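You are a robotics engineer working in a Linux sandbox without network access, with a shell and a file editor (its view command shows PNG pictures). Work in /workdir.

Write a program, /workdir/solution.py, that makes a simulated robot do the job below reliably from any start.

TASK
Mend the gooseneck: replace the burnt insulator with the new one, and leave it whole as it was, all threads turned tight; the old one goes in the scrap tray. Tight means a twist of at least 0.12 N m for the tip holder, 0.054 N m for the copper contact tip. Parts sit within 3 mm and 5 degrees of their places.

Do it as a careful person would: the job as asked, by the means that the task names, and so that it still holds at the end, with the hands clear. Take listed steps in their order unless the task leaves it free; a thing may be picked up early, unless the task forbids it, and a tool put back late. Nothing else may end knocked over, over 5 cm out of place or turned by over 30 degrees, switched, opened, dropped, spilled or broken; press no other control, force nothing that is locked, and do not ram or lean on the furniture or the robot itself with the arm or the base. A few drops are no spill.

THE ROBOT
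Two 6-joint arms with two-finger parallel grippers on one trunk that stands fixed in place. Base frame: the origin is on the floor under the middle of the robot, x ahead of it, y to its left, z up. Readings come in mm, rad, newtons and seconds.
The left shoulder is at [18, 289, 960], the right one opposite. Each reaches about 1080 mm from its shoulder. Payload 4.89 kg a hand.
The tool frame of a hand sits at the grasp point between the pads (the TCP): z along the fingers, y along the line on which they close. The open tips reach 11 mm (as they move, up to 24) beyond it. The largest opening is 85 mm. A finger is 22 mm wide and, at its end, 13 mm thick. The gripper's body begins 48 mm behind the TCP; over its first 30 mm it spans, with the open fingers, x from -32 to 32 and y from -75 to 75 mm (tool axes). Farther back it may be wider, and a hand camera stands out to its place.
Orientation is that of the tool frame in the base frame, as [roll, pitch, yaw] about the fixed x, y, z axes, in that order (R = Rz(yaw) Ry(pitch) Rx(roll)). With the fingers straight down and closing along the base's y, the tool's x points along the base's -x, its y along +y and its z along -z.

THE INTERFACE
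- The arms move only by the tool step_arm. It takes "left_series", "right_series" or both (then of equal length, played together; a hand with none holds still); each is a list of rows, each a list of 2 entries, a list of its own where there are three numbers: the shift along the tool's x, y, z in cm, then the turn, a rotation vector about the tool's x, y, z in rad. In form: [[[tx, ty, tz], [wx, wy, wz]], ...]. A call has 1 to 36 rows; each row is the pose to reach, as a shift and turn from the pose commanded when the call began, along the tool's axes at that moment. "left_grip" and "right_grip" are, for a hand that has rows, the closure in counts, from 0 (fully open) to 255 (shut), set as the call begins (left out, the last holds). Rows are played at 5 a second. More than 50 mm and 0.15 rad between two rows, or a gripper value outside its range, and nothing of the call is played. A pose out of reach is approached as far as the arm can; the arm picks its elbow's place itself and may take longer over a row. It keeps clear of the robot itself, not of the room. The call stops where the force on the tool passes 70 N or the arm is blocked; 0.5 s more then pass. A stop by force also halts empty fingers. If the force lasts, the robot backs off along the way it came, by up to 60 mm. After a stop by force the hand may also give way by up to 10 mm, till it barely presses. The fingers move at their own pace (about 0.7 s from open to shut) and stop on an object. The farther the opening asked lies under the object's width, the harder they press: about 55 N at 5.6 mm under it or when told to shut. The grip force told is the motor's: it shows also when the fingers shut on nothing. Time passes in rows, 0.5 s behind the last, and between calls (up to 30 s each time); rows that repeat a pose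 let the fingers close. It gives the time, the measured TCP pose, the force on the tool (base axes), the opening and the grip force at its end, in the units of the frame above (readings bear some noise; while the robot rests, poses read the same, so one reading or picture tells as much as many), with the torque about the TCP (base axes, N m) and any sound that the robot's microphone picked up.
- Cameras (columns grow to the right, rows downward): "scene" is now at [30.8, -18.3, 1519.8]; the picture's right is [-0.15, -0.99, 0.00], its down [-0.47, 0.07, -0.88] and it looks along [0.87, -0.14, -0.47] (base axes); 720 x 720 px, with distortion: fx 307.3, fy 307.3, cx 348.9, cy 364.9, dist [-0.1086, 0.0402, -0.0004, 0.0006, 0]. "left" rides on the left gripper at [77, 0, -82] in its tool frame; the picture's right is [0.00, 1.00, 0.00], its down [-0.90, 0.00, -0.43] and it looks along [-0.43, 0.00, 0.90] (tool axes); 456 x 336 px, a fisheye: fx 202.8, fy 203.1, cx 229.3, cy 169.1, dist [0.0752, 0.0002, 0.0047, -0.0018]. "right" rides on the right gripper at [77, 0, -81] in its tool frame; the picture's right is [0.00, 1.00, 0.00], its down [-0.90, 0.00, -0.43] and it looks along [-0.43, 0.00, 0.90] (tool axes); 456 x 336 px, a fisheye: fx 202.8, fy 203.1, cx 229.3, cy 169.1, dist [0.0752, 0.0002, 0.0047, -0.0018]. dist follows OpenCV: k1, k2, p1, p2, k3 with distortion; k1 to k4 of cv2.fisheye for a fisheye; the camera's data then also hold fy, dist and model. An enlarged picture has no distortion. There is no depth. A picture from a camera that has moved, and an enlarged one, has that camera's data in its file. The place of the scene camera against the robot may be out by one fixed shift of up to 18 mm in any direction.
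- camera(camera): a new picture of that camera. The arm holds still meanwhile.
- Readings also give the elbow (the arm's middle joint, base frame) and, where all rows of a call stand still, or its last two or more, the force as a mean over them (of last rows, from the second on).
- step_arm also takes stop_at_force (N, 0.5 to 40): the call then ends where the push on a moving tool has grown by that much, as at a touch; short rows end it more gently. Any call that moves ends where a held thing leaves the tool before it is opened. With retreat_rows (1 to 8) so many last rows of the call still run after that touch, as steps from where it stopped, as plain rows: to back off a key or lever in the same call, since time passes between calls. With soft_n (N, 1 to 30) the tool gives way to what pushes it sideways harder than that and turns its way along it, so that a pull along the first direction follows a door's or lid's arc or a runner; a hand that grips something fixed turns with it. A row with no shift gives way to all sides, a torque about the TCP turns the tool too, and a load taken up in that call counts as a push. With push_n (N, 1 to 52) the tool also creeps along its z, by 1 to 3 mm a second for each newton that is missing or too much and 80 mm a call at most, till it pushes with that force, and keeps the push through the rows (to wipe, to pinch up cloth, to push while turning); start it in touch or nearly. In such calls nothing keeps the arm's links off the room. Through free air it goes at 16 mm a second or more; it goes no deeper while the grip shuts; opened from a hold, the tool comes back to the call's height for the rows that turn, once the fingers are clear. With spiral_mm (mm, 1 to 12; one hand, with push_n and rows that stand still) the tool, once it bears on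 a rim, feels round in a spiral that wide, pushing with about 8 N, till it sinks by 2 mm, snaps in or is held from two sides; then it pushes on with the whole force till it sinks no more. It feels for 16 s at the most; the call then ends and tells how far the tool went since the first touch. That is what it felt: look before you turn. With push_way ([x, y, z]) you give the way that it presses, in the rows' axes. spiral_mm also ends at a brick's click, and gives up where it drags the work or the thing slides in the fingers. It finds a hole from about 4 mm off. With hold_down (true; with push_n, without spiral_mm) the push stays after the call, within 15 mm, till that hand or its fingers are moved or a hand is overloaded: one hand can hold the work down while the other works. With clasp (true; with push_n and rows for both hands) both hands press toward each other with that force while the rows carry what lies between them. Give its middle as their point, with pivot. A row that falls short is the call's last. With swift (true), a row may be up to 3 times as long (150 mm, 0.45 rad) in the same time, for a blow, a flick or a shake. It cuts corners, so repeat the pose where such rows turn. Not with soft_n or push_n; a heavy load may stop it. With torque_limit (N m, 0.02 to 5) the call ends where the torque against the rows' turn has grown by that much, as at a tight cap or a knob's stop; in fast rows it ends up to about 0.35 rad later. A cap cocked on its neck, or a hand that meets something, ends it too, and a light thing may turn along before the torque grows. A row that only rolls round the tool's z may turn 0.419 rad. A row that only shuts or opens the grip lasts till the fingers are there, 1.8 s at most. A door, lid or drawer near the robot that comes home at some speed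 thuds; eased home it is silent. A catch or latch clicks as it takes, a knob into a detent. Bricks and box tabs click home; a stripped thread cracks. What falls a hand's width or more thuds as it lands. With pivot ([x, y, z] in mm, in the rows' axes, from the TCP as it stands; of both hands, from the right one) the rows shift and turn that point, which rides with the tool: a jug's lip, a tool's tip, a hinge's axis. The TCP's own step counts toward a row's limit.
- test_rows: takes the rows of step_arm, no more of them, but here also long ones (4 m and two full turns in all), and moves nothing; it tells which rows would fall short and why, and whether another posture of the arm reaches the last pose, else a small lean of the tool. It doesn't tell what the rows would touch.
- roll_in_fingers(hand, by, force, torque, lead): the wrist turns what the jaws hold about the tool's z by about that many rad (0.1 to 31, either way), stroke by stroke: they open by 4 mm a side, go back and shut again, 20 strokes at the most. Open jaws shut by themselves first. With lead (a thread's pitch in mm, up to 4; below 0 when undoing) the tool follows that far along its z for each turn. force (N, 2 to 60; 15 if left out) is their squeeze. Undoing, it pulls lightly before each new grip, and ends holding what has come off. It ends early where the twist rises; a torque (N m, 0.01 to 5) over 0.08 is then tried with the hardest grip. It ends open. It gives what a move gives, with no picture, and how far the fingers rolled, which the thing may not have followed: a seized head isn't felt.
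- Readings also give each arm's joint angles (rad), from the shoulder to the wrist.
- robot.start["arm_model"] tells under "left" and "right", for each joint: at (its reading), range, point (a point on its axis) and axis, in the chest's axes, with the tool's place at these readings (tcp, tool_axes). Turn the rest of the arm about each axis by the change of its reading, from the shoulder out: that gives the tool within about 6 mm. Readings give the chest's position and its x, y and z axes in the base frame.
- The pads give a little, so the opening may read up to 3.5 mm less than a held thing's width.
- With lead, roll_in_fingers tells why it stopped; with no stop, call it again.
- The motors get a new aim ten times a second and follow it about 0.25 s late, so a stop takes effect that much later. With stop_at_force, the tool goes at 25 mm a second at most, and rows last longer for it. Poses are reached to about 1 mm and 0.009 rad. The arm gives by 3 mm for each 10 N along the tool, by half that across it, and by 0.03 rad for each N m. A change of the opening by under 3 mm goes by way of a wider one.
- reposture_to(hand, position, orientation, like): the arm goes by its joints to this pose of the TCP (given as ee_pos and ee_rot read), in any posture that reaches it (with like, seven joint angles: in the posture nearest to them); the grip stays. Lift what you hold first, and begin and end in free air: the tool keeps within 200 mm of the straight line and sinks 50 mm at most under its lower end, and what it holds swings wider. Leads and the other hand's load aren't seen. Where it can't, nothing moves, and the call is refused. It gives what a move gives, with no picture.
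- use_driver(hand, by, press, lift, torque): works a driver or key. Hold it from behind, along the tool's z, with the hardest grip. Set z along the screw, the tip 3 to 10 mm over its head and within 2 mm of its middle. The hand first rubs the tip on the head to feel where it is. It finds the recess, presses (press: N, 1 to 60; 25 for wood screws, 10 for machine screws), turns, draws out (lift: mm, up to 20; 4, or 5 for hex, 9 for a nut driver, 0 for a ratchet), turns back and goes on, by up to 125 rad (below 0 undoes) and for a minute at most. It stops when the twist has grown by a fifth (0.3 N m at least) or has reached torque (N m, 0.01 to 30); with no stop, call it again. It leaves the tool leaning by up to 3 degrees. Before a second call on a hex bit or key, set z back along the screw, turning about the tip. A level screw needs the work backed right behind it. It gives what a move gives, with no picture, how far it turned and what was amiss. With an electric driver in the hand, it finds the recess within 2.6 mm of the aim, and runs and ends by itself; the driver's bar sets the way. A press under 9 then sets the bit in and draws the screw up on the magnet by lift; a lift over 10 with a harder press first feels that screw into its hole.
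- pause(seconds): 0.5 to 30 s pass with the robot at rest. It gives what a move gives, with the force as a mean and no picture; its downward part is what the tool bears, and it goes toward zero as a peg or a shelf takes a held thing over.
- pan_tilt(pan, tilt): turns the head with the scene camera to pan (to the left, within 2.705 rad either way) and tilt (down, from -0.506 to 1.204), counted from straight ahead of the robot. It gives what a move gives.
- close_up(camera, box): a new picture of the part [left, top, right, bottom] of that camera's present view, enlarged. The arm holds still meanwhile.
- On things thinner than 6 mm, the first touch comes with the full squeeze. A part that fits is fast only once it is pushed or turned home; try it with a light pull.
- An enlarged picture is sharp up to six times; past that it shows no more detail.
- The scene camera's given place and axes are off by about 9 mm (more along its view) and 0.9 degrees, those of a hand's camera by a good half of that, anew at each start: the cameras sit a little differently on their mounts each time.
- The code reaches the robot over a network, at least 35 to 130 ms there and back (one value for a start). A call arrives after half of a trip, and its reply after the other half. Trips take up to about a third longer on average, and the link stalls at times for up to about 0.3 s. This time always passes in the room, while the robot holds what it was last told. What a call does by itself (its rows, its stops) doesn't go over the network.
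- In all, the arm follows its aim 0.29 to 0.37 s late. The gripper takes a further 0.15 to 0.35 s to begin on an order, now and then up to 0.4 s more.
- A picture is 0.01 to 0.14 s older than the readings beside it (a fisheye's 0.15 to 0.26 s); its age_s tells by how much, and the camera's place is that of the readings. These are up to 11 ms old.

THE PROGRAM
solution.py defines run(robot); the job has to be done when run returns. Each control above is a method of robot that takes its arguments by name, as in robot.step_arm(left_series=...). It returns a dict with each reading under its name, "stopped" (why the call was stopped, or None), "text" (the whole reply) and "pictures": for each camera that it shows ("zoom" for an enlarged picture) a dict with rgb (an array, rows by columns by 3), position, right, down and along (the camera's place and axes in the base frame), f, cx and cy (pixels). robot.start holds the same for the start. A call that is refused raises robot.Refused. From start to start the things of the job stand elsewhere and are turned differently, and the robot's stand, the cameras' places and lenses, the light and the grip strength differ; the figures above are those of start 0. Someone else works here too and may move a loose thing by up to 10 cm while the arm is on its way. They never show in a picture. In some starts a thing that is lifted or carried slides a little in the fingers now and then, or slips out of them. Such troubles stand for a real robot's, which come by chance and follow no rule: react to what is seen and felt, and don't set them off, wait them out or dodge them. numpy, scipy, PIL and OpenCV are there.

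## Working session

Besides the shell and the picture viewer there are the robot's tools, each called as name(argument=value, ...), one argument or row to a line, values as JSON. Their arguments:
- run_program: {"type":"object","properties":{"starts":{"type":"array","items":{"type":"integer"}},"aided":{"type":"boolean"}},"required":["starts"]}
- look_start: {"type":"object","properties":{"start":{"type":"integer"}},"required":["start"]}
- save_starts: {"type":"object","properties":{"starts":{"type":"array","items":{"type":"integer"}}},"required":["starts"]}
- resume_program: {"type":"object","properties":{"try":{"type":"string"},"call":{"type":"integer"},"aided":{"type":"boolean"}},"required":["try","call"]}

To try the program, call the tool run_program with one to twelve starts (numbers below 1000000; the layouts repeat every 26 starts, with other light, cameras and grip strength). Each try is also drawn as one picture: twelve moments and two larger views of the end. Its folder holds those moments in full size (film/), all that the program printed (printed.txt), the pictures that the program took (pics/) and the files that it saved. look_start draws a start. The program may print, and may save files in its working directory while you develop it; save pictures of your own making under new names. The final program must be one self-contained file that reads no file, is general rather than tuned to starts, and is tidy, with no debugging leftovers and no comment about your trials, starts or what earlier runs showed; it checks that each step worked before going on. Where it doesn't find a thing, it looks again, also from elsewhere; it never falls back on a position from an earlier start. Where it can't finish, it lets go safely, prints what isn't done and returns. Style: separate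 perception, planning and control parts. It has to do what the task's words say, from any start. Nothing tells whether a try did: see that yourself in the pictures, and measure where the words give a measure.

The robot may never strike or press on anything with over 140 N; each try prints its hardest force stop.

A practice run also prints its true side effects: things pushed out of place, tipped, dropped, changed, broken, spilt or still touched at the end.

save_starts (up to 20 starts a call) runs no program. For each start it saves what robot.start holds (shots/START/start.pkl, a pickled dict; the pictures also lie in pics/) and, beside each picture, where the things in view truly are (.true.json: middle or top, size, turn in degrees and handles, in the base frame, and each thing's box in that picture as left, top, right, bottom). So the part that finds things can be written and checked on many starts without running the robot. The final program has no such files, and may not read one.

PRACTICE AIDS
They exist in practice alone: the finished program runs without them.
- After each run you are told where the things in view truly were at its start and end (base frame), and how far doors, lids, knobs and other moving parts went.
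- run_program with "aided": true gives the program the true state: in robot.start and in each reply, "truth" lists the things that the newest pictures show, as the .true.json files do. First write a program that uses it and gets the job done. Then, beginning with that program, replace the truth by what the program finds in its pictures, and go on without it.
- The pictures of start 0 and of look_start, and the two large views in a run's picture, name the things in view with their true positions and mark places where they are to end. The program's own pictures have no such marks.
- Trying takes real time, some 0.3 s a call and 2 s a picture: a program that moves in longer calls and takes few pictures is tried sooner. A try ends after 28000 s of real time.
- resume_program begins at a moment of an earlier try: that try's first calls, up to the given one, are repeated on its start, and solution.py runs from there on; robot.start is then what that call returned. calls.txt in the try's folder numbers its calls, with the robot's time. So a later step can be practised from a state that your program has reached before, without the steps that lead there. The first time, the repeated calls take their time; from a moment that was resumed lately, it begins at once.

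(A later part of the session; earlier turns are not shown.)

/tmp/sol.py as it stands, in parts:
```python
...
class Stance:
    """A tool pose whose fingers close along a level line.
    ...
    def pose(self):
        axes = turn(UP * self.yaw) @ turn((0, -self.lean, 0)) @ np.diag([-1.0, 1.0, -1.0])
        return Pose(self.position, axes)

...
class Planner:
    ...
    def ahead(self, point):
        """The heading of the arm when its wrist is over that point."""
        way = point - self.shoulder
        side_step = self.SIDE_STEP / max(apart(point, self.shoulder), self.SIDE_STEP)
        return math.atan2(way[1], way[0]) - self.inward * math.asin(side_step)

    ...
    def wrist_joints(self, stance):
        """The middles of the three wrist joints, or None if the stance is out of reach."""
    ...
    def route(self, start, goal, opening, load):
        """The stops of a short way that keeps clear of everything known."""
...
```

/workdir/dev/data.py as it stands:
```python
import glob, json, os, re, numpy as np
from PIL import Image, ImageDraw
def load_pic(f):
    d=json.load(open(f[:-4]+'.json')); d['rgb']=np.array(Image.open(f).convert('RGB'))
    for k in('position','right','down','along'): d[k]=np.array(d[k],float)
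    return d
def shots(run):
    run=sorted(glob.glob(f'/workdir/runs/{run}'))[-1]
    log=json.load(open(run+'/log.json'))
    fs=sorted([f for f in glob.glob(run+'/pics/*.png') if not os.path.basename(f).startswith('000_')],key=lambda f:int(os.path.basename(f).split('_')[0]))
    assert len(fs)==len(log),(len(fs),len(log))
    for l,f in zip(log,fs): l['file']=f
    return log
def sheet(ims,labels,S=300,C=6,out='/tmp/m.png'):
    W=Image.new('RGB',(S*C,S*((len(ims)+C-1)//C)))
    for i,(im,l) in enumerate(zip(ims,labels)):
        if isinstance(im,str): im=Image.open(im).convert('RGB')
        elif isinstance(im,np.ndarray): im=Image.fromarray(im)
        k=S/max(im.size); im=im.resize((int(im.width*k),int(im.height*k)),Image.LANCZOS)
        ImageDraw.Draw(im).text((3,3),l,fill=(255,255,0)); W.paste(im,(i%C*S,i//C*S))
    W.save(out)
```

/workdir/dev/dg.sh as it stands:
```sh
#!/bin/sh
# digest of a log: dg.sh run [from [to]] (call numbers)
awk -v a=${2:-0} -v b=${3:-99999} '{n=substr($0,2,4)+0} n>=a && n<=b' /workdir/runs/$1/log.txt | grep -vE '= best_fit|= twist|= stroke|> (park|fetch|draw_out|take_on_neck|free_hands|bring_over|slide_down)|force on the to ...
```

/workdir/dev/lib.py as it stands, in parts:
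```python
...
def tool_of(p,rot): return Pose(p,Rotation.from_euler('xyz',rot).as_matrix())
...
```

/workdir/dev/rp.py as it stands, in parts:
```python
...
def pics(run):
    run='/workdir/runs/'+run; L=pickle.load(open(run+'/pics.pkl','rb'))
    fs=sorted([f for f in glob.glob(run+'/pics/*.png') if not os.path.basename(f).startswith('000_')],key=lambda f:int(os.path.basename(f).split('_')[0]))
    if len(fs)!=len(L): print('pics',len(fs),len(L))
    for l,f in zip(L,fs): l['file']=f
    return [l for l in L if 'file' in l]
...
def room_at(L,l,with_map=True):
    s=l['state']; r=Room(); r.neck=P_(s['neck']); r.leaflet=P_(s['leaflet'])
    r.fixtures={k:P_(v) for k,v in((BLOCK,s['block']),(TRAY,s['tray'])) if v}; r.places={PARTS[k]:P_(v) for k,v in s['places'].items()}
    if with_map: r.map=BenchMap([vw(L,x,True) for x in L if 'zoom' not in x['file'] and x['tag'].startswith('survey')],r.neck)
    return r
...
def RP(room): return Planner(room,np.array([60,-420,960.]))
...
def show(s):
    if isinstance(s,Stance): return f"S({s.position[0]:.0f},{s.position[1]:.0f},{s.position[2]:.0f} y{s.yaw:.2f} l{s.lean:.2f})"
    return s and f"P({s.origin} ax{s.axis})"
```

```bash
cd /workdir/dev; for r in 017_start5 017_start12; do echo == $r; W=200 ./dg.sh $r | grep -A22 '> fit gas nozzle' | head -40; done; cat ../runs/017_start5/printed.txt; ls ../runs/017_start5
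```

```text
== 017_start5
[ 718 1255.7] > fit gas nozzle
[ 718 1255.7] > pick_up right gas nozzle
[ 724 1266.4] = see right gas nozzle 10 -> P(810.0,-34.0,740.1 y-1.42 t0) fit=0.82 err=[-0. -0.8 0.1] true=[810.0, -33.0, 784.0] tilt=0 
[ 729 1273.1] = see right gas nozzle 4 -> P(809.7,-33.6,740.0 y-1.42 t0) fit=0.77 err=[-0.3 -0.5 -0. ] true=[810.0, -33.0, 784.0] tilt=0 
[ 732 1277.0] = take_hold L(gas nozzle P(13.3,-0.1,60.6 y-1.42 t160) ) open=27.1 gf=40.2 at P(802.0,-35.6,801.7 y-2.82 t160) 
[ 735 1280.7] = check_hold L(gas nozzle P(13.3,-0.1,60.6 y-1.42 t160) ) open=27.1 err=[-0.6 -0. -0.1] true=[809.0, -33.0, 851.0] tilt=0 
[ 739 1287.0] = check_hold L(gas nozzle P(13.3,-0.1,60.6 y-1.42 t160) ) open=27.1 err=[-0.4 0.3 0.7] true=[799.0, -155.0, 1014.0] tilt=0 
[ 743 1291.7] = check_hold L(gas nozzle P(13.3,-0.1,60.6 y-1.42 t160) ) open=27.1 err=[-0.1 0.2 -0.3] true=[841.0, -140.0, 1012.0] tilt=0 
[ 746 1304.5] = slide_down over=1.1 xy=[-0.5 0.3] 
[ 746 1304.5] > snap_home gas nozzle
[ 750 1310.3] = snap_home foot=P(1.0,0.3,139.9 y-1.54 t0) F=[2.4, 0.5, -1.9] 
[ 758 1321.4] = see_on_neck gas nozzle -> True (P(840.9,-140.9,880.3 y-1.57 t0) 0.83) err=[-0.9 -0.8 0.3] true=[841.0, -140.0, 924.0] tilt=1 cpu7
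[ 758 1321.4] TROUBLE it is not seen on its seat | fit gas nozzle S(810.1,-146.3,1028.6 y0.18 l0.42) open 50.2 0.1 F [0.0, -0.9, 0.6]
[ 760 1328.7] > search gas nozzle
[ 766 1337.0] = see_on_neck gas nozzle -> True (P(841.0,-140.7,879.3 y-1.55 t1) 0.813) err=[-0.9 -0.8 -0.7] true=[841.0, -140.0, 924.0] tilt=1 cpu8
[ 766 1337.0] = search P(840.1,-140.8,879.3 y-1.57 t0) err=[-0.9 -0.8 -0.7] true=[841.0, -140.0, 924.0] tilt=1 cpu8
[ 766 1337.0] > fit gas nozzle
[ 771 1353.2] = take_hold L(gas nozzle P(13.3,0.0,60.6 y-1.40 t160) ) open=26.8 gf=39.2 at P(832.2,-142.1,941.1 y-2.96 t160) 
[ 772 1359.4] = slide_down over=-5.4 xy=[-2.1 -0.3] 
[ 772 1359.4] > snap_home gas nozzle
[ 775 1363.3] SOUND heard: snap
[ 776 1364.3] = snap_home foot=P(0.3,0.3,131.3 y-1.55 t0) F=[-0.5, 0.5, -0.6] 
[ 780 1369.3] = see_on_neck gas nozzle -> True (P(839.3,-141.1,873.4 y-1.57 t0) 0.877) err=[-0.9 0.2 0.1] true=[841.0, -141.0, 916.0] tilt=1 
[ 780 1369.3] > scrap burnt insulator
[ 781 1376.3] > pick_up left burnt insulator
[ 785 1383.5] = see left burnt insulator 10 -> P(752.1,61.6,740.1 y-1.30 t0) fit=0.84 err=[ 0.1 -0.4 0.1] true=[752.0, 62.0, 747.0] tilt=0 
[ 790 1389.4] = see left burnt insulator 4 -> P(751.9,61.7,740.1 y-1.30 t0) fit=0.87 err=[-0.1 -0.3 0.1] true=[752.0, 62.0, 747.0] tilt=0 
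[ 791 1391.6] = take_hold L(burnt insulator P(-0.0,0.0,25.6 y-2.15 t180) ) open=27.9 gf=23.5 at P(752.0,60.9,765.4 y2.84 t180) 
[ 794 1394.7] = check_hold L(burnt insulator P(-0.0,0.0,25.6 y-2.15 t180) ) open=27.9 err=[-0.2 -0.1 0.2] true=[752.0, 61.0, 791.0] tilt=0 
[ 797 1399.5] = find_fixture left Slab -> P(839.4,208.1,740.0 y1.57 t0) 
[ 797 1399.5] > set_down left [839.4 208.1 744.1] -0.099
[ 800 1404.3] = check_hold L(burnt insulator P(-0.0,0.0,25.6 y-2.15 t180) ) open=27.9 err=[ 0.3 0.5 -0.3] true=[839.0, 209.0, 795.0] tilt=0 
[ 803 1409.7] = touch_down S(839.5,208.1,769.7 y-0.10 l-0.00) 5.403 -> True dz=0.2 
[ 807 1414.0] = see left burnt insulator 6 -> P(838.9,208.1,744.2 y-1.09 t0) fit=0.85 err=[-0.1 0.1 0.2] true=[839.0, 208.0, 751.0] tilt=0 
[ 807 1414.0] > withdraw 
[ 811 1421.8] END
== 017_start12
[ 832 1511.6] > fit gas nozzle
[ 832 1511.6] > pick_up right gas nozzle
[ 838 1522.2] = see right gas nozzle 10 -> P(758.8,19.6,740.2 y-1.34 t1) fit=0.59 err=[0.2 0.2 0.2] true=[759.0, 19.0, 784.0] tilt=0 
[ 842 1528.2] = see right gas nozzle 4 -> P(759.1,19.9,740.2 y-1.25 t1) fit=0.65 err=[0.6 0.5 0.2] true=[759.0, 19.0, 784.0] tilt=0 
[ 843 1530.1] = take_hold L(gas nozzle P(13.5,0.5,60.5 y-1.41 t160) ) open=26.2 gf=43.4 at P(751.9,16.2,802.0 y-2.74 t160) 
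[ 846 1533.8] = check_hold L(gas nozzle P(13.5,0.5,60.5 y-1.41 t160) ) open=26.2 err=[0.5 0.3 0.5] true=[759.0, 19.0, 851.0] tilt=0 
[ 850 1540.3] = check_hold L(gas nozzle P(13.5,0.5,60.5 y-1.41 t160) ) open=26.2 err=[-0.2 -0.2 0.4] true=[750.0, -109.0, 1014.0] tilt=0 
[ 854 1545.2] = check_hold L(gas nozzle P(13.5,0.5,60.5 y-1.41 t160) ) open=26.2 err=[-0.4 0.1 -0.3] true=[791.0, -91.0, 1012.0] tilt=0 
[ 858 1559.1] = slide_down over=1.4 xy=[-0.3 0.3] 
[ 858 1559.1] > snap_home gas nozzle
[ 861 1563.6] SOUND heard: snap
[ 862 1564.7] = snap_home foot=P(0.1,0.4,132.3 y-1.48 t1) F=[-0.3, 0.2, -0.1] 
[ 866 1569.9] = see_on_neck gas nozzle -> True (P(790.6,-90.3,871.6 y-1.57 t0) 0.844) err=[ 0.1 -0. 0. ] true=[790.0, -90.0, 916.0] tilt=0 
[ 866 1569.9] > scrap burnt insulator
[ 867 1576.9] > pick_up left burnt insulator
[ 871 1583.9] = see left burnt insulator 10 -> P(787.5,124.9,740.1 y-1.33 t0) fit=0.82 err=[ 0.5 -0. 0.1] true=[787.0, 125.0, 747.0] tilt=0 
[ 878 1591.7] = see left burnt insulator 4 -> P(787.4,124.8,740.1 y-1.33 t0) fit=0.85 err=[ 0.4 -0.2 0.1] true=[787.0, 125.0, 747.0] tilt=0 
[ 879 1593.9] = take_hold L(burnt insulator P(-0.0,-0.0,25.6 y-2.02 t180) ) open=27.2 gf=25.2 at P(787.6,124.5,765.9 y2.93 t180) 
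[ 882 1597.0] = check_hold L(burnt insulator P(-0.0,-0.0,25.6 y-2.02 t180) ) open=27.2 err=[ 1.3 -0.3 -0.2] true=[787.0, 125.0, 792.0] tilt=0 
[ 885 1601.3] = find_fixture left Slab -> P(790.5,258.6,739.9 y1.57 t0) 
[ 885 1601.3] > set_down left [790.5 258.6 744. ] -0.037
[ 888 1605.8] = check_hold L(burnt insulator P(-0.0,-0.0,25.6 y-2.02 t180) ) open=27.2 err=[ 1. -0.6 0.8] true=[790.0, 259.0, 796.0] tilt=0 
[ 891 1611.3] = touch_down S(790.6,258.6,769.6 y-0.04 l-0.00) 5.42 -> True dz=0.5 
While trying to fit the tip holder: it slipped out of the fingers.
While trying to fit the contact tip: it slipped out of the fingers.
While trying to fit the gas nozzle: it is not seen on its seat.
Done: the neck is whole and tight, and the burnt insulator is in the scrap tray.
calls.txt
film
film.png
log.txt
pics
pics.pkl
printed.txt
solution.py
```

```bash
cd /workdir/dev; awk '{n=substr($0,2,4)+0} n>=744 && n<=752' ../runs/017_start5/log.txt | cut -c1-260;  awk '{n=substr($0,2,4)+0} n>=772 && n<=777' ../runs/017_start5/log.txt | cut -c1-260; awk '{n=substr($0,2,4)+0} n>=856 && n<=863' ../runs/017_start12/log.txt | cut -c1-260; W=190 ./dg.sh 017_start2 | grep -n -B12 -A3 'met something' | head -50
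```

```text
[ 745 1294.0]  > slide_down right 958.085 74.5
[ 746 1304.5]   stop: stopped in row 3 (right hand): it sank and bears again, or is held from two sides; the commanded pose is now the measured one at [830.8, -141.9, 946.1] F [0.9, 0.0, -2.2]
[ 746 1304.5]  = slide_down  -> None over=1.1 xy=[-0.5  0.3] 
[ 746 1304.5]  > snap_home gas nozzle
[ 750 1310.3]  = snap_home  -> None foot=P(1.0,0.3,139.9 y-1.54 t0) F=[2.4, 0.5, -1.9] 
[ 772 1359.4]   stop: stopped in row 3 (right hand): it sank and bears again, or is held from two sides; the commanded pose is now the measured one at [829.1, -142.0, 939.6] F [0.1, -0.7, 0.2]
[ 772 1359.4]  = slide_down  -> None over=-5.4 xy=[-2.1 -0.3] 
[ 772 1359.4]  > snap_home gas nozzle
[ 775 1363.3]   SOUND heard: snap
[ 776 1364.3]  = snap_home  -> None foot=P(0.3,0.3,131.3 y-1.55 t0) F=[-0.5, 0.5, -0.6] 
[ 857 1548.5]  > slide_down right 958.018 74.5
[ 858 1559.1]   stop: stopped in row 3 (right hand): it sank and bears again, or is held from two sides; the commanded pose is now the measured one at [781.4, -91.8, 946.3] F [0.3, 0.1, 1.1]
[ 858 1559.1]  = slide_down  -> None over=1.4 xy=[-0.3  0.3] 
[ 858 1559.1]  > snap_home gas nozzle
[ 861 1563.6]   SOUND heard: snap
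[ 862 1564.7]  = snap_home  -> None foot=P(0.1,0.4,132.3 y-1.48 t1) F=[-0.3, 0.2, -0.1] 
138-[ 451 923.6] = check_hold L(tip holder P(-20.1,-0.0,34.3 y-0.91 t117) sq=False) open=12.6 err=[ 0.1 -3. 0.6] true=[782.0, 125.0, 794.0] tilt=95 
139-[ 451 923.6] > set_down left [ 701.6 -184.8 740. ] -2.436
140-[ 452 926.6] INJECT drop tip holder P(790.4,71.7,813.2 y-2.93 t96)
141-[ 453 928.0] TROUBLE it slipped out of the fingers | move S(789.6,89.2,840.0 y-1.53 l0.56) 20 S(459.6,-419.9,1170.2 y0.00 l0.00) open 32.4 0.1 F [-0.7, -1.0, -0.3]
142-[ 456 932.3] > search tip holder
143-[ 461 943.8] best_fit 1 17 (P(783.0,76.6,751.2 y3.02 t95) 0.666) err=[-1.6 -1.1 1.7] true=[789.0, 93.0, 748.0] tilt=96
144-[ 468 959.7] best_fit 2 77 (P(783.9,77.3,749.4 y3.05 t96) 0.742) err=[-0.7 -0.4 -0.2] true=[789.0, 93.0, 748.0] tilt=96
145-[ 468 959.7] = _confirm tip holder [787.4 91.9 749.7] -> True cpu20
146-[ 468 959.7] = search P(783.9,77.3,749.4 y3.05 t96) err=[-0.7 -0.4 -0.2] true=[789.0, 93.0, 748.0] tilt=96 cpu26
147-[ 468 959.7] > fit tip holder
148-[ 470 986.2] > pick_up left tip holder
149-[ 474 993.3] = see left tip holder 10 -> P(784.9,79.7,749.5 y3.06 t96) fit=0.78 err=[ 0.4 1.9 -0.2] true=[789.0, 93.0, 748.0] tilt=96 
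150:[ 476 997.5] TROUBLE the hand met something on its way down | descend S(797.5,122.0,761.7 y1.28 l-1.12) S(459.6,-419.9,1170.2 y0.00 l0.00) open 60.6 0.1 F [-0.2, -0.4, -0.2]
151-[ 478 1000.9] > search tip holder
152-[ 483 1012.5] best_fit 1 17 (P(782.9,76.5,751.4 y3.05 t96) 0.618) err=[-1.7 -1.2 1.7] true=[789.0, 93.0, 748.0] tilt=96
153-[ 490 1028.1] best_fit 2 78 (P(783.7,77.2,749.6 y3.05 t96) 0.747) err=[-0.8 -0.5 -0.1] true=[789.0, 93.0, 748.0] tilt=96
154-[ 490 1028.1] = _confirm tip holder [787.3 91.8 749.7] -> True cpu14
155-[ 490 1028.1] = search P(783.7,77.2,749.6 y3.05 t96) err=[-0.8 -0.5 -0.1] true=[789.0, 93.0, 748.0] tilt=96 cpu21
156-[ 490 1028.1] > fit tip holder
157-[ 492 1049.0] > pick_up left tip holder
158-[ 495 1054.6] = see left tip holder 10 -> P(784.9,79.8,749.6 y3.06 t96) fit=0.79 err=[ 0.4 2. -0.1] true=[789.0, 93.0, 748.0] tilt=96 
159:[ 497 1058.7] TROUBLE the hand met something on its way down | descend S(797.5,122.1,761.7 y1.28 l-1.12) S(459.6,-419.9,1170.2 y0.00 l0.00) open 60.4 0.1 F [0.2, -0.3, -0.5]
160-[ 499 1062.1] > search tip holder
161-[ 504 1073.8] best_fit 1 17 (P(782.9,76.8,751.2 y3.02 t95) 0.632) err=[-1.7 -0.9 1.7] true=[789.0, 93.0, 748.0] tilt=96
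162-[ 511 1089.0] best_fit 2 72 (P(783.8,77.1,749.5 y3.06 t96) 0.731) err=[-0.7 -0.6 -0.2] true=[789.0, 93.0, 748.0] tilt=96
163-[ 511 1089.0] = _confirm tip holder [787.3 92.1 749.7] -> True cpu11
164-[ 511 1089.0] = search P(783.8,77.1,749.5 y3.06 t96) err=[-0.7 -0.6 -0.2] true=[789.0, 93.0, 748.0] tilt=96 cpu17
165-[ 511 1089.0] > fit tip holder
166-[ 513 1106.8] > pick_up left tip holder
167-[ 516 1112.4] = see left tip holder 10 -> P(784.9,79.9,749.6 y3.07 t97) fit=0.78 err=[ 0.4 2.1 -0.2] true=[789.0, 93.0, 748.0] tilt=96 
168:[ 518 1116.3] TROUBLE the hand met something on its way down | descend S(797.6,122.1,761.7 y1.28 l-1.12) S(459.6,-419.9,1170.2 y0.00 l0.00) open 60.5 0.0 F [1.0, -0.1, 0.3]
169-[ 520 1119.7] > search tip holder
170-[ 525 1131.5] best_fit 1 17 (P(783.1,76.7,751.5 y3.06 t97) 0.662) err=[-1.5 -1. 1.7] true=[789.0, 93.0, 748.0] tilt=96
171-[ 532 1146.7] best_fit 2 72 (P(783.8,77.3,749.8 y3.05 t96) 0.74) err=[-0.7 -0.4 0.2] true=[789.0, 93.0, 748.0] tilt=96
172-[ 532 1146.7] = _confirm tip holder [787.5 92. 749.7] -> True cpu15
173-[ 532 1146.7] = search P(783.8,77.3,749.8 y3.05 t96) err=[-0.7 -0.4 0.2] true=[789.0, 93.0, 748.0] tilt=96 cpu21
174-[ 532 1146.7] > fit tip holder
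175-[ 534 1168.4] > pick_up left tip holder
176-[ 537 1174.0] = see left tip holder 10 -> P(784.8,80.1,749.7 y3.03 t95) fit=0.78 err=[0.3 2.3 0.1] true=[789.0, 93.0, 748.0] tilt=96 
177:[ 539 1178.1] TROUBLE the hand met something on its way down | descend S(797.5,122.4,761.7 y1.28 l-1.12) S(459.6,-419.9,1170.2 y0.00 l0.00) open 60.5 0.1 F [-0.4, 0.6, 0.4]
178-[ 541 1181.5] > search tip holder
179-[ 546 1193.0] best_fit 1 20 (P(782.9,76.7,751.4 y3.04 t96) 0.633) err=[-1.7 -1. 1.7] true=[789.0, 93.0, 748.0] tilt=96
180-[ 553 1207.6] best_fit 2 78 (P(784.1,77.2,749.2 y3.06 t96) 0.716) err=[-0.4 -0.5 -0.5] true=[789.0, 93.0, 748.0] tilt=96
181-[ 553 1207.6] = _confirm tip holder [787.3 92. 749.7] -> True cpu13
182-[ 553 1207.6] = search P(784.1,77.2,749.2 y3.06 t96) err=[-0.4 -0.5 -0.5] true=[789.0, 93.0, 748.0] tilt=96 cpu18
183-[ 553 1207.6] > fit tip holder
184-[ 555 1226.9] > pick_up left tip holder
185-[ 558 1232.5] = see left tip holder 10 -> P(784.7,79.5,749.2 y3.06 t96) fit=0.79 err=[ 0.2 1.7 -0.5] true=[789.0, 93.0, 748.0] tilt=96 
186:[ 560 1236.7] TROUBLE the hand met something on its way down | descend S(797.3,121.8,761.7 y1.28 l-1.12) S(459.6,-419.9,1170.2 y0.00 l0.00) open 60.3 0.1 F [0.4, 0.4, -0.3]
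187-[ 562 1240.1] > search tip holder
```

```bash
cd /workdir/dev; sed -n '744,753p' ../runs/017_start5/calls.txt; sed -n '856,864p' ../runs/017_start12/calls.txt; grep -n "def snap_home" -A9 ../runs/017_start5/solution.py; awk '{n=substr($0,2,4)+0} n>=474 && n<=477' ../runs/017_start2/log.txt | cut -c1-300; grep -h "stop:" ../runs/017_start2/log.txt | sed -n '$p' | cut -c1-300
```

```text
744 1293.0 s step_arm
745 1294.0 s step_arm
746 1304.5 s step_arm
747 1305.4 s step_arm
748 1306.2 s step_arm
749 1309.0 s step_arm
750 1310.3 s step_arm
751 1311.5 s step_arm
752 1314.0 s step_arm
753 1315.0 s pause
856 1547.6 s step_arm
857 1548.5 s step_arm
858 1559.1 s step_arm
859 1560.0 s step_arm
860 1560.9 s step_arm
861 1563.6 s step_arm
862 1564.7 s step_arm
863 1566.1 s step_arm
864 1568.8 s step_arm
1700:    def snap_home(self, part):
1701-        """Push a tight fitting part straight on to its seat, and leave it upright."""
1702-        arm = self.right
1703-        seated = arm.load.standing(self.room.seat(part).origin, arm.aim.yaw)
1704-        arm.settle(seated.no_lower_than(arm.aim.position[2]))
1705-        arm.move(seated.shifted(-UP * 7), 2, stop_at_force=25)
1706-        arm.move(replace(seated, position=np.append(seated.position[:2], arm.tool.origin[2])))
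1707-        arm.settle(arm.aim)
1708-
1709-    def stroke(self, way, rise, **options):
[ 474  993.3]    = see left tip holder 10 -> P(784.9,79.7,749.5 y3.06 t96) fit=0.78 err=[ 0.4  1.9 -0.2] true=[789.0, 93.0, 748.0] tilt=96 age=0 
[ 476  997.5]    stop: stopped in row 8 (left hand): the force on the tool changed by as much as was asked; the commanded pose now lies on the row's line, as far along as th at [799.9, 121.2, 770.5] F [0.2, -1.0, 0.2]
[ 476  997.5]    TROUBLE the hand met something on its way down | descend S(797.5,122.0,761.7 y1.28 l-1.12) S(459.6,-419.9,1170.2 y0.00 l0.00) open 60.6 0.1 F [-0.2, -0.4, -0.2]
[ 476  997.5] > free_hands 
[ 581 1299.6]    stop: stopped in row 8 (left hand): the force on the tool changed by as much as was asked; the commanded pose now lies on the row's line, as far along as th at [797.3, 120.7, 769.9] F [-0.6, -0.7, 0.8]
```

```bash
cd /workdir/dev; cat > /tmp/a.py <<'E'
from rp import *
L=pics('017_start8')
for l in L[-12:]:
    a=l['state']['arms']['right']['aim']; print(l['n'],l['tag'][:30],np.round(l['p']),np.round(l['rot'],2),'aim',np.round(a[0]),round(a[1],2),round(a[2],2))
l=L[-1]; room=room_at(L,l); R=RP(room); a=l['state']['arms']['right']['aim']; s=Stance(*a)
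print([show(x) for x in R.route(s,Stance(np.array([569.3,120.1,980.1]),-1.95,-0.56),85,None)])
print(R.wrist_joints(s), R.ahead(s.position))
E
cp /tmp/a.py a1.py; python a1.py; cat lib.py | head -70; python - <<'E'
import pickle
s=pickle.load(open('/workdir/shots/0/start.pkl','rb'))
print(s['arm_model']['right'])
E
```

```text
1226 _confirm contact tip [704.7  6 [638. -42. 914.] [-3.02  0.1  -3.09] aim [689.  71. 864.] -0.31 0.14
1229 _confirm contact tip [704.7  6 [656. -58. 915.] [ 3.11  0.01 -1.53] aim [700.  51. 864.] 1.26 0.14
1235 search contact tip [ 894. -400. 1061.] [-3.02 -0.04  3.03] aim [ 961. -675.  961.] -2.73 -0.28
1238 search contact tip [ 596. -933. 1057.] [-2.88 -0.38 -2.66] aim [970. -66. 943.] -2.04 -0.49
1244 search contact tip [ 890. -978. 1137.] [-3.02 -0.7  -1.03] aim [770. 199. 956.] 3.15 -0.35
1248 search contact tip [ 838. -904. 1117.] [-2.84 -0.21 -1.68] aim [679. 200. 970.] 2.46 0.0
1252 search contact tip [  886. -1058.  1141.] [-3.02 -0.94 -0.94] aim [886. 174. 926.] 3.34 -0.63
1258 search contact tip [  571. -1061.  1128.] [-2.76 -0.5  -2.43] aim [830. 124. 956.] -1.82 -0.35
1261 search contact tip [  635. -1138.  1177.] [-2.88 -0.41 -1.92] aim [679. 200. 970.] -1.2 0.0
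1264 search contact tip [ 508. -937. 1010.] [-2.56 -0.59  3.12] aim [944.  88. 926.] -2.16 -0.63
1270 search contact tip [  789. -1149.  1173.] [ 3.02 -1.07 -1.07] aim [737. 322. 935.] 3.55 -0.56
1273 search contact tip [  819. -1021.  1131.] [-3.12 -0.87 -1.32] aim [603. 351. 956.] 3.39 -0.35
['S(569,120,980 y3.39 l-0.35)', 'S(569,120,980 y-1.95 l-0.56)']
[[ 522.46  330.3  1183.47]
 [ 460.35  257.3  1154.95]
 [ 562.4   170.47 1154.95]] 0.8144853496201347
import glob,sys,time,pickle,types
src=''.join(open(f).read() for f in sorted(glob.glob('/workdir/dev/src/*.py')))
open('/tmp/sol.py','w').write(src)
exec(compile(src,'/tmp/sol.py','exec'))
from data import *
np.set_printoptions(precision=2,suppress=True,linewidth=170)
def tool_of(p,rot): return Pose(p,Rotation.from_euler('xyz',rot).as_matrix())
def eye_of(L,side='right'):
    l=[l for l in L if l.get('side')==side and 'zoom' not in l['file']][0]
    return Eye(load_pic(l['file']),tool_of(l['p'],l['rot']))
def view(l,eye):
    pic=load_pic(l['file']); v=View(pic,eye,tool_of(l['p'],l['rot']),l['opening']); v.raw=pic['rgb']; return v
def truth(l,name): return [t for t in l['truth'] if name in t['name']][0]
KEY={'nozzle':NOZZLE,'copper':TIP,'diffuser':DIFFUSER,'holder':HOLDER,'sleeve':SLEEVE,'green':SEAL,'burnt':BURNT,'new':NEW}
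def draw(v,shape=None,pose=None,S=1,cloud=None):
    im=cv2.resize(np.uint8(getattr(v,'raw',v.rgb)),None,fx=S,fy=S,interpolation=cv2.INTER_CUBIC)
    if shape is not None:
        _,pix,nor=v.outline(shape,pose); d=np.linalg.norm(v.to_edges(pix,nor),axis=1)
        for p,e in zip(pix,d): cv2.circle(im,tuple(int(round(x)) for x in (p+.5)*S-.5),S,(0,255,0) if e<2 else (255,0,0),-1)
    if cloud is not None:
        for p in v.project(cloud): cv2.circle(im,tuple(int(round(x)) for x in np.clip((p+.5)*S-.5,-99,9999)),S,(255,0,255),-1)
    return im
RUNS=[r.split('/')[-1] for r in sorted(glob.glob('/workdir/runs/01[34]*'))]
{'at': [0.07016, -0.0939, 0.0, 1.55596, 1.46206, 1.5708, 0.07069], 'range': [[-2.96706, 2.96706], [-1.65806, 1.95477], [0.0, 0.0], [0.03491, 2.86234], [-1.15192, 4.76475], [-2.96706, 2.96706], [-3.05433, 3.05433]], 'point': [[60.0, -420.0, 0.0], [50.3, -282.3, 0.0], [50.3, -282.3, 0.0], [19.7, -415.8, 423.1], [408.5, -388.5, 465.7], [399.6, -261.8, 465.7], [499.3, -254.8, 365.7]], 'axis': [[0.0, 0.0, 1.0], [-0.0701, 0.9975, 0.0], [0.0, 0.0, 0.0], [-0.0701, 0.9975, 0.0], [0.0701, -0.9975, 0.0], [-0.9975, -0.0701, 0.0], [0.0, 0.0001, -1.0]], 'slides': [False, False, False, False, False, False, False], 'tcp': [499.3, -254.8, 223.6], 'tool_axes': [[-1.0, 0.0004, 0.0], [0.0004, 1.0, 0.0001], [0.0, 0.0001, -1.0]]}
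```

```bash
cd /workdir/dev; cat > a1.py <<'E'
from rp import *
import glob
for run in sorted(glob.glob('/workdir/runs/01[57]*')):
    if not os.path.exists(run+'/pics.pkl'): continue
    L=pickle.load(open(run+'/pics.pkl','rb')); prev=None; k=0; worst=0
    for l in L:
        a=l['state']['arms'][l['side']]['aim']; s=Stance(*a); T=tool_of(l['p'],l['rot'])
        d=np.linalg.norm(T.origin-s.position); ang=np.linalg.norm(Rotation.from_matrix(T.axes.T@s.pose.axes).as_rotvec())
        if (d>4 or ang>0.03) and k<3:
            k+=1; print(run[-11:],l['n'],l['tag'][:20],np.round(l['p']),'aim',show(s),f'{d:.1f} {ang:.3f}','prev',prev and (prev[0],show(prev[1])))
        prev=(l['n'],s); worst=max(worst,d)
    print(run[-11:],'worst',round(worst,1))
E
python a1.py; grep -rh "fell short\|falls short\|out of reach" ../runs/*/printed.txt ../runs/*/log.txt | cut -c1-300 | sort | uniq -c | head
```

```text
/015_start0 worst 1.9
/015_start1 648 see left burnt insul [786.  50. 766.] aim S(784,54,764 y-0.31 l0.00) 4.4 0.007 prev (642, 'S(784,50,811 y-0.31 l0.00)')
/015_start1 worst 4.4
015_start13 worst 2.0
015_start16 645 find_fixture left Sl [792. 344. 858.] aim S(790,347,860 y0.08 l0.00) 4.2 0.004 prev (642, 'S(655,18,811 y-0.41 l0.00)')
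015_start16 648 check_hold  [793. 306. 812.] aim S(791,308,815 y0.03 l-0.00) 4.2 0.006 prev (645, 'S(790,347,860 y0.08 l0.00)')
015_start16 worst 4.2
015_start20 580 see left burnt insul [698.  12. 809.] aim S(702,14,811 y-0.39 l0.00) 5.2 0.006 prev (575, 'S(783,-192,1030 y0.16 l0.36)')
015_start20 586 see left burnt insul [703.  14. 766.] aim S(707,15,768 y-0.39 l0.00) 4.4 0.006 prev (580, 'S(702,14,811 y-0.39 l0.00)')
015_start20 591 check_hold  [699.  12. 809.] aim S(703,14,811 y-0.39 l0.00) 4.4 0.006 prev (586, 'S(707,15,768 y-0.39 l0.00)')
015_start20 worst 5.2
/015_start9 worst 2.3
017_start11 worst 2.0
017_start12 worst 1.8
017_start14 497 see right green ring [ 756. -138.  816.] aim S(757,-142,817 y2.27 l-0.98) 4.3 0.011 prev (490, 'S(748,-161,854 y0.18 l0.21)')
017_start14 511 check_hold  [ 757. -140.  813.] aim S(757,-142,817 y2.27 l-0.98) 4.2 0.011 prev (505, 'S(756,-142,772 y2.27 l-0.98)')
017_start14 worst 4.3
017_start15 1154 search gas diffuser [606. 335. 954.] aim S(590,393,950 y3.42 l-0.42) 60.9 0.210 prev (1151, 'S(680,79,970 y2.34 l0.00)')
017_start15 1160 _confirm gas diffuse [685. 254. 834.] aim S(692,331,837 y-0.10 l0.63) 77.4 0.209 prev (1154, 'S(590,393,950 y3.42 l-0.42)')
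017_start15 1163 _confirm gas diffuse [733. 194. 842.] aim S(751,282,848 y1.47 l0.42) 89.5 0.213 prev (1160, 'S(692,331,837 y-0.10 l0.63)')
017_start15 worst 220.1
017_start18 worst 1.7
/017_start2 508 _confirm tip holder  [776.  96. 866.] aim S(772,97,865 y-0.32 l0.14) 4.9 0.005 prev (504, 'S(785,80,970 y0.45 l0.00)')
/017_start2 511 _confirm tip holder  [787.  77. 866.] aim S(782,77,865 y1.25 l0.14) 4.8 0.005 prev (508, 'S(772,97,865 y-0.32 l0.14)')
/017_start2 525 search tip holder [786.  81. 975.] aim S(785,80,970 y0.45 l0.00) 5.3 0.010 prev (516, 'S(796,119,807 y1.29 l-1.12)')
/017_start2 worst 9.0
017_start21 worst 1.7
/017_start3 worst 1.8
/017_start4 worst 2.5
/017_start5 worst 3.5
/017_start7 worst 3.2
/017_start8 1200 _confirm contact tip [594. 389. 903.] aim S(553,446,851 y0.37 l0.49) 87.6 0.224 prev (1196, 'S(634,326,961 y0.77 l0.28)')
/017_start8 1203 _confirm contact tip [643. 370. 900.] aim S(611,411,851 y1.68 l0.49) 70.9 0.147 prev (1200, 'S(553,446,851 y0.37 l0.49)')
/017_start8 1209 search contact tip [ 820.  -43. 1014.] aim S(853,-2,968 y-1.46 l-0.14) 69.7 0.373 prev (1203, 'S(611,411,851 y1.68 l0.49)')
/017_start8 worst 1490.9
```

```bash
cd /workdir; cat > solution.py <<'E'
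import numpy as np
def run(robot):
    def go(rows):
        r=robot.step_arm(right_series=rows); print(r['stopped'],'|',r['right_ee_pos'],r['right_ee_rot']); print([l for l in r['text'].split('\n') if not l.startswith(('left','right','chest','head','t:'))]); return r
    r=go([[[-4*k,0,0],[0,0,0]] for k in range(1,16)]); print(r.keys())
    go([[[0,0,0],[0,0,0]]])
    go([[[4*k,0,0],[0,0,0]] for k in range(1,13)])
    go([[[0,3*k,0],[0,0,0]] for k in range(1,14)])
    go([[[0,0,0],[0,0,0]]])
    go([[[0,-3*k,0],[0,0,0]] for k in range(1,4)])
E
```

```text
(no output)
```

run_program(
  starts=[0],
  aided=true,
)

```text
start 0: the program ran to its end; ended at 14 s after 6 calls; force stops 0; side effects: none; picture: runs/018_start0/film.png
truly, at the start (base frame, mm): new insulator middle [793.0, -211.0, 747.0], turned -23.0 degrees; long nozzle middle [890.0, -140.0, 916.0], turned -90.0 degrees; burnt insulator middle [890.0, -140.0, 865.0], turned -90.0 degrees; neck scrap top [890.0, 210.0, 744.0], turned -90.0 degrees
truly, at the end (base frame, mm): new insulator middle [793.0, -211.0, 747.0], turned -23.0 degrees; long nozzle middle [890.0, -140.0, 916.0], turned -90.0 degrees; burnt insulator middle [890.0, -140.0, 865.0], turned -90.0 degrees; neck scrap top [890.0, 210.0, 744.0], turned -90.0 degrees
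None | [827.2, -254.9, 1181.9] [3.141, 0.002, 3.14]
[]
dict_keys(['stopped', 'text', 't', 'left_ee_pos', 'left_ee_rot', 'left_force', 'left_torque', 'left_opening', 'left_gripper_force', 'left_joint angles', 'left_elbow', 'right_ee_pos', 'right_ee_rot', 'right_force', 'right_torque', 'right_opening', 'right_gripper_force', 'right_joint angles', 'right_elbow', 'right hand out of reach, approached as far as the arm can', "right joints allow a turn about the tool's z of", 'chest position', 'chest axes', 'head pan, tilt', 'truth', 'pictures'])
None | [826.8, -254.9, 1182.3] [3.141, 0.002, 3.14]
[]
None | [343.8, -256.8, 1179.1] [3.141, 0.003, 3.14]
[]
None | [346.7, 112.0, 1180.6] [-3.141, 0.0, 3.14]
[]
None | [346.7, 112.0, 1180.6] [-3.141, 0.0, 3.14]
[]
None | [345.0, 23.0, 1180.4] [3.14, 0.0, 3.14]
[]
```

```bash
cd /workdir; cat > solution.py <<'E'
import numpy as np
def run(robot):
    def go(rows):
        r=robot.step_arm(right_series=rows); print(r['stopped'],'|',r['right_ee_pos'],r['right_ee_rot'],{k:v for k,v in r.items() if k.startswith('right ')}); return r
    go([[[-4*k,0,0],[0,0,0]] for k in range(1,16)])
    go([[[0,0,0],[0,0,0]]])
    go([[[4*k,0,0],[0,0,0]] for k in range(1,13)])
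    go([[[0,3*k,0],[0,0,0]] for k in range(1,14)])
    go([[[0,0,0],[0,0,0]]])
    go([[[0,-3*k,0],[0,0,0]] for k in range(1,8)])
    go([[[0,0,0],[0,0,0.4*k]] for k in range(1,11)])
    go([[[0,0,0],[0,0,-0.4*k]] for k in range(1,3)])
E
```

```text
(no output)
```

run_program(
  starts=[0],
  aided=true,
)

```text
start 0: the program ran to its end; ended at 16 s after 8 calls; force stops 0; side effects: none; picture: runs/019_start0/film.png
truly, at the start (base frame, mm): new insulator middle [793.0, -211.0, 747.0], turned -23.0 degrees; long nozzle middle [890.0, -140.0, 916.0], turned -90.0 degrees; burnt insulator middle [890.0, -140.0, 865.0], turned -90.0 degrees; neck scrap top [890.0, 210.0, 744.0], turned -90.0 degrees
truly, at the end (base frame, mm): new insulator middle [793.0, -211.0, 747.0], turned -23.0 degrees; long nozzle middle [890.0, -140.0, 916.0], turned -90.0 degrees; burnt insulator middle [890.0, -140.0, 865.0], turned -90.0 degrees; neck scrap top [890.0, 210.0, 744.0], turned -90.0 degrees
None | [827.1, -254.8, 1181.8] [3.141, 0.002, 3.142] {'right hand out of reach, approached as far as the arm can': 'row 9 (row 9: joint 3 at its end (1 is at the shoulder); short by 35.0 mm and 0.0 rad)', "right joints allow a turn about the tool's z of": [2.967, -2.967]}
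None | [827.1, -254.1, 1181.9] [3.141, 0.002, 3.14] {"right joints allow a turn about the tool's z of": [2.967, -2.967]}
None | [344.3, -257.3, 1179.1] [3.141, 0.003, 3.14] {"right joints allow a turn about the tool's z of": [2.967, -3.142]}
None | [346.4, 112.5, 1180.2] [-3.14, 0.0, 3.14] {'right hand out of reach, approached as far as the arm can': 'row 13 (row 13: the arm would meet the other arm; short by 24.0 mm and 0.0 rad)', "right joints allow a turn about the tool's z of": [2.094, 0.0]}
None | [346.6, 112.2, 1180.3] [3.142, 0.0, -3.141] {"right joints allow a turn about the tool's z of": [2.094, 0.0]}
None | [343.2, -97.7, 1180.3] [3.138, 0.0, 3.141] {"right joints allow a turn about the tool's z of": [2.443, -3.491]}
None | [344.4, -97.7, 1180.3] [-3.14, 0.002, 0.614] {'right hand out of reach, approached as far as the arm can': 'row 7 (row 7: joint 6 at its end (1 is at the shoulder); short by 0.0 mm and 0.262 rad)', "right joints allow a turn about the tool's z of": [0.0, -6.109]}
None | [344.4, -97.6, 1180.3] [-3.141, 0.002, 1.411] {"right joints allow a turn about the tool's z of": [0.698, -5.236]}
```

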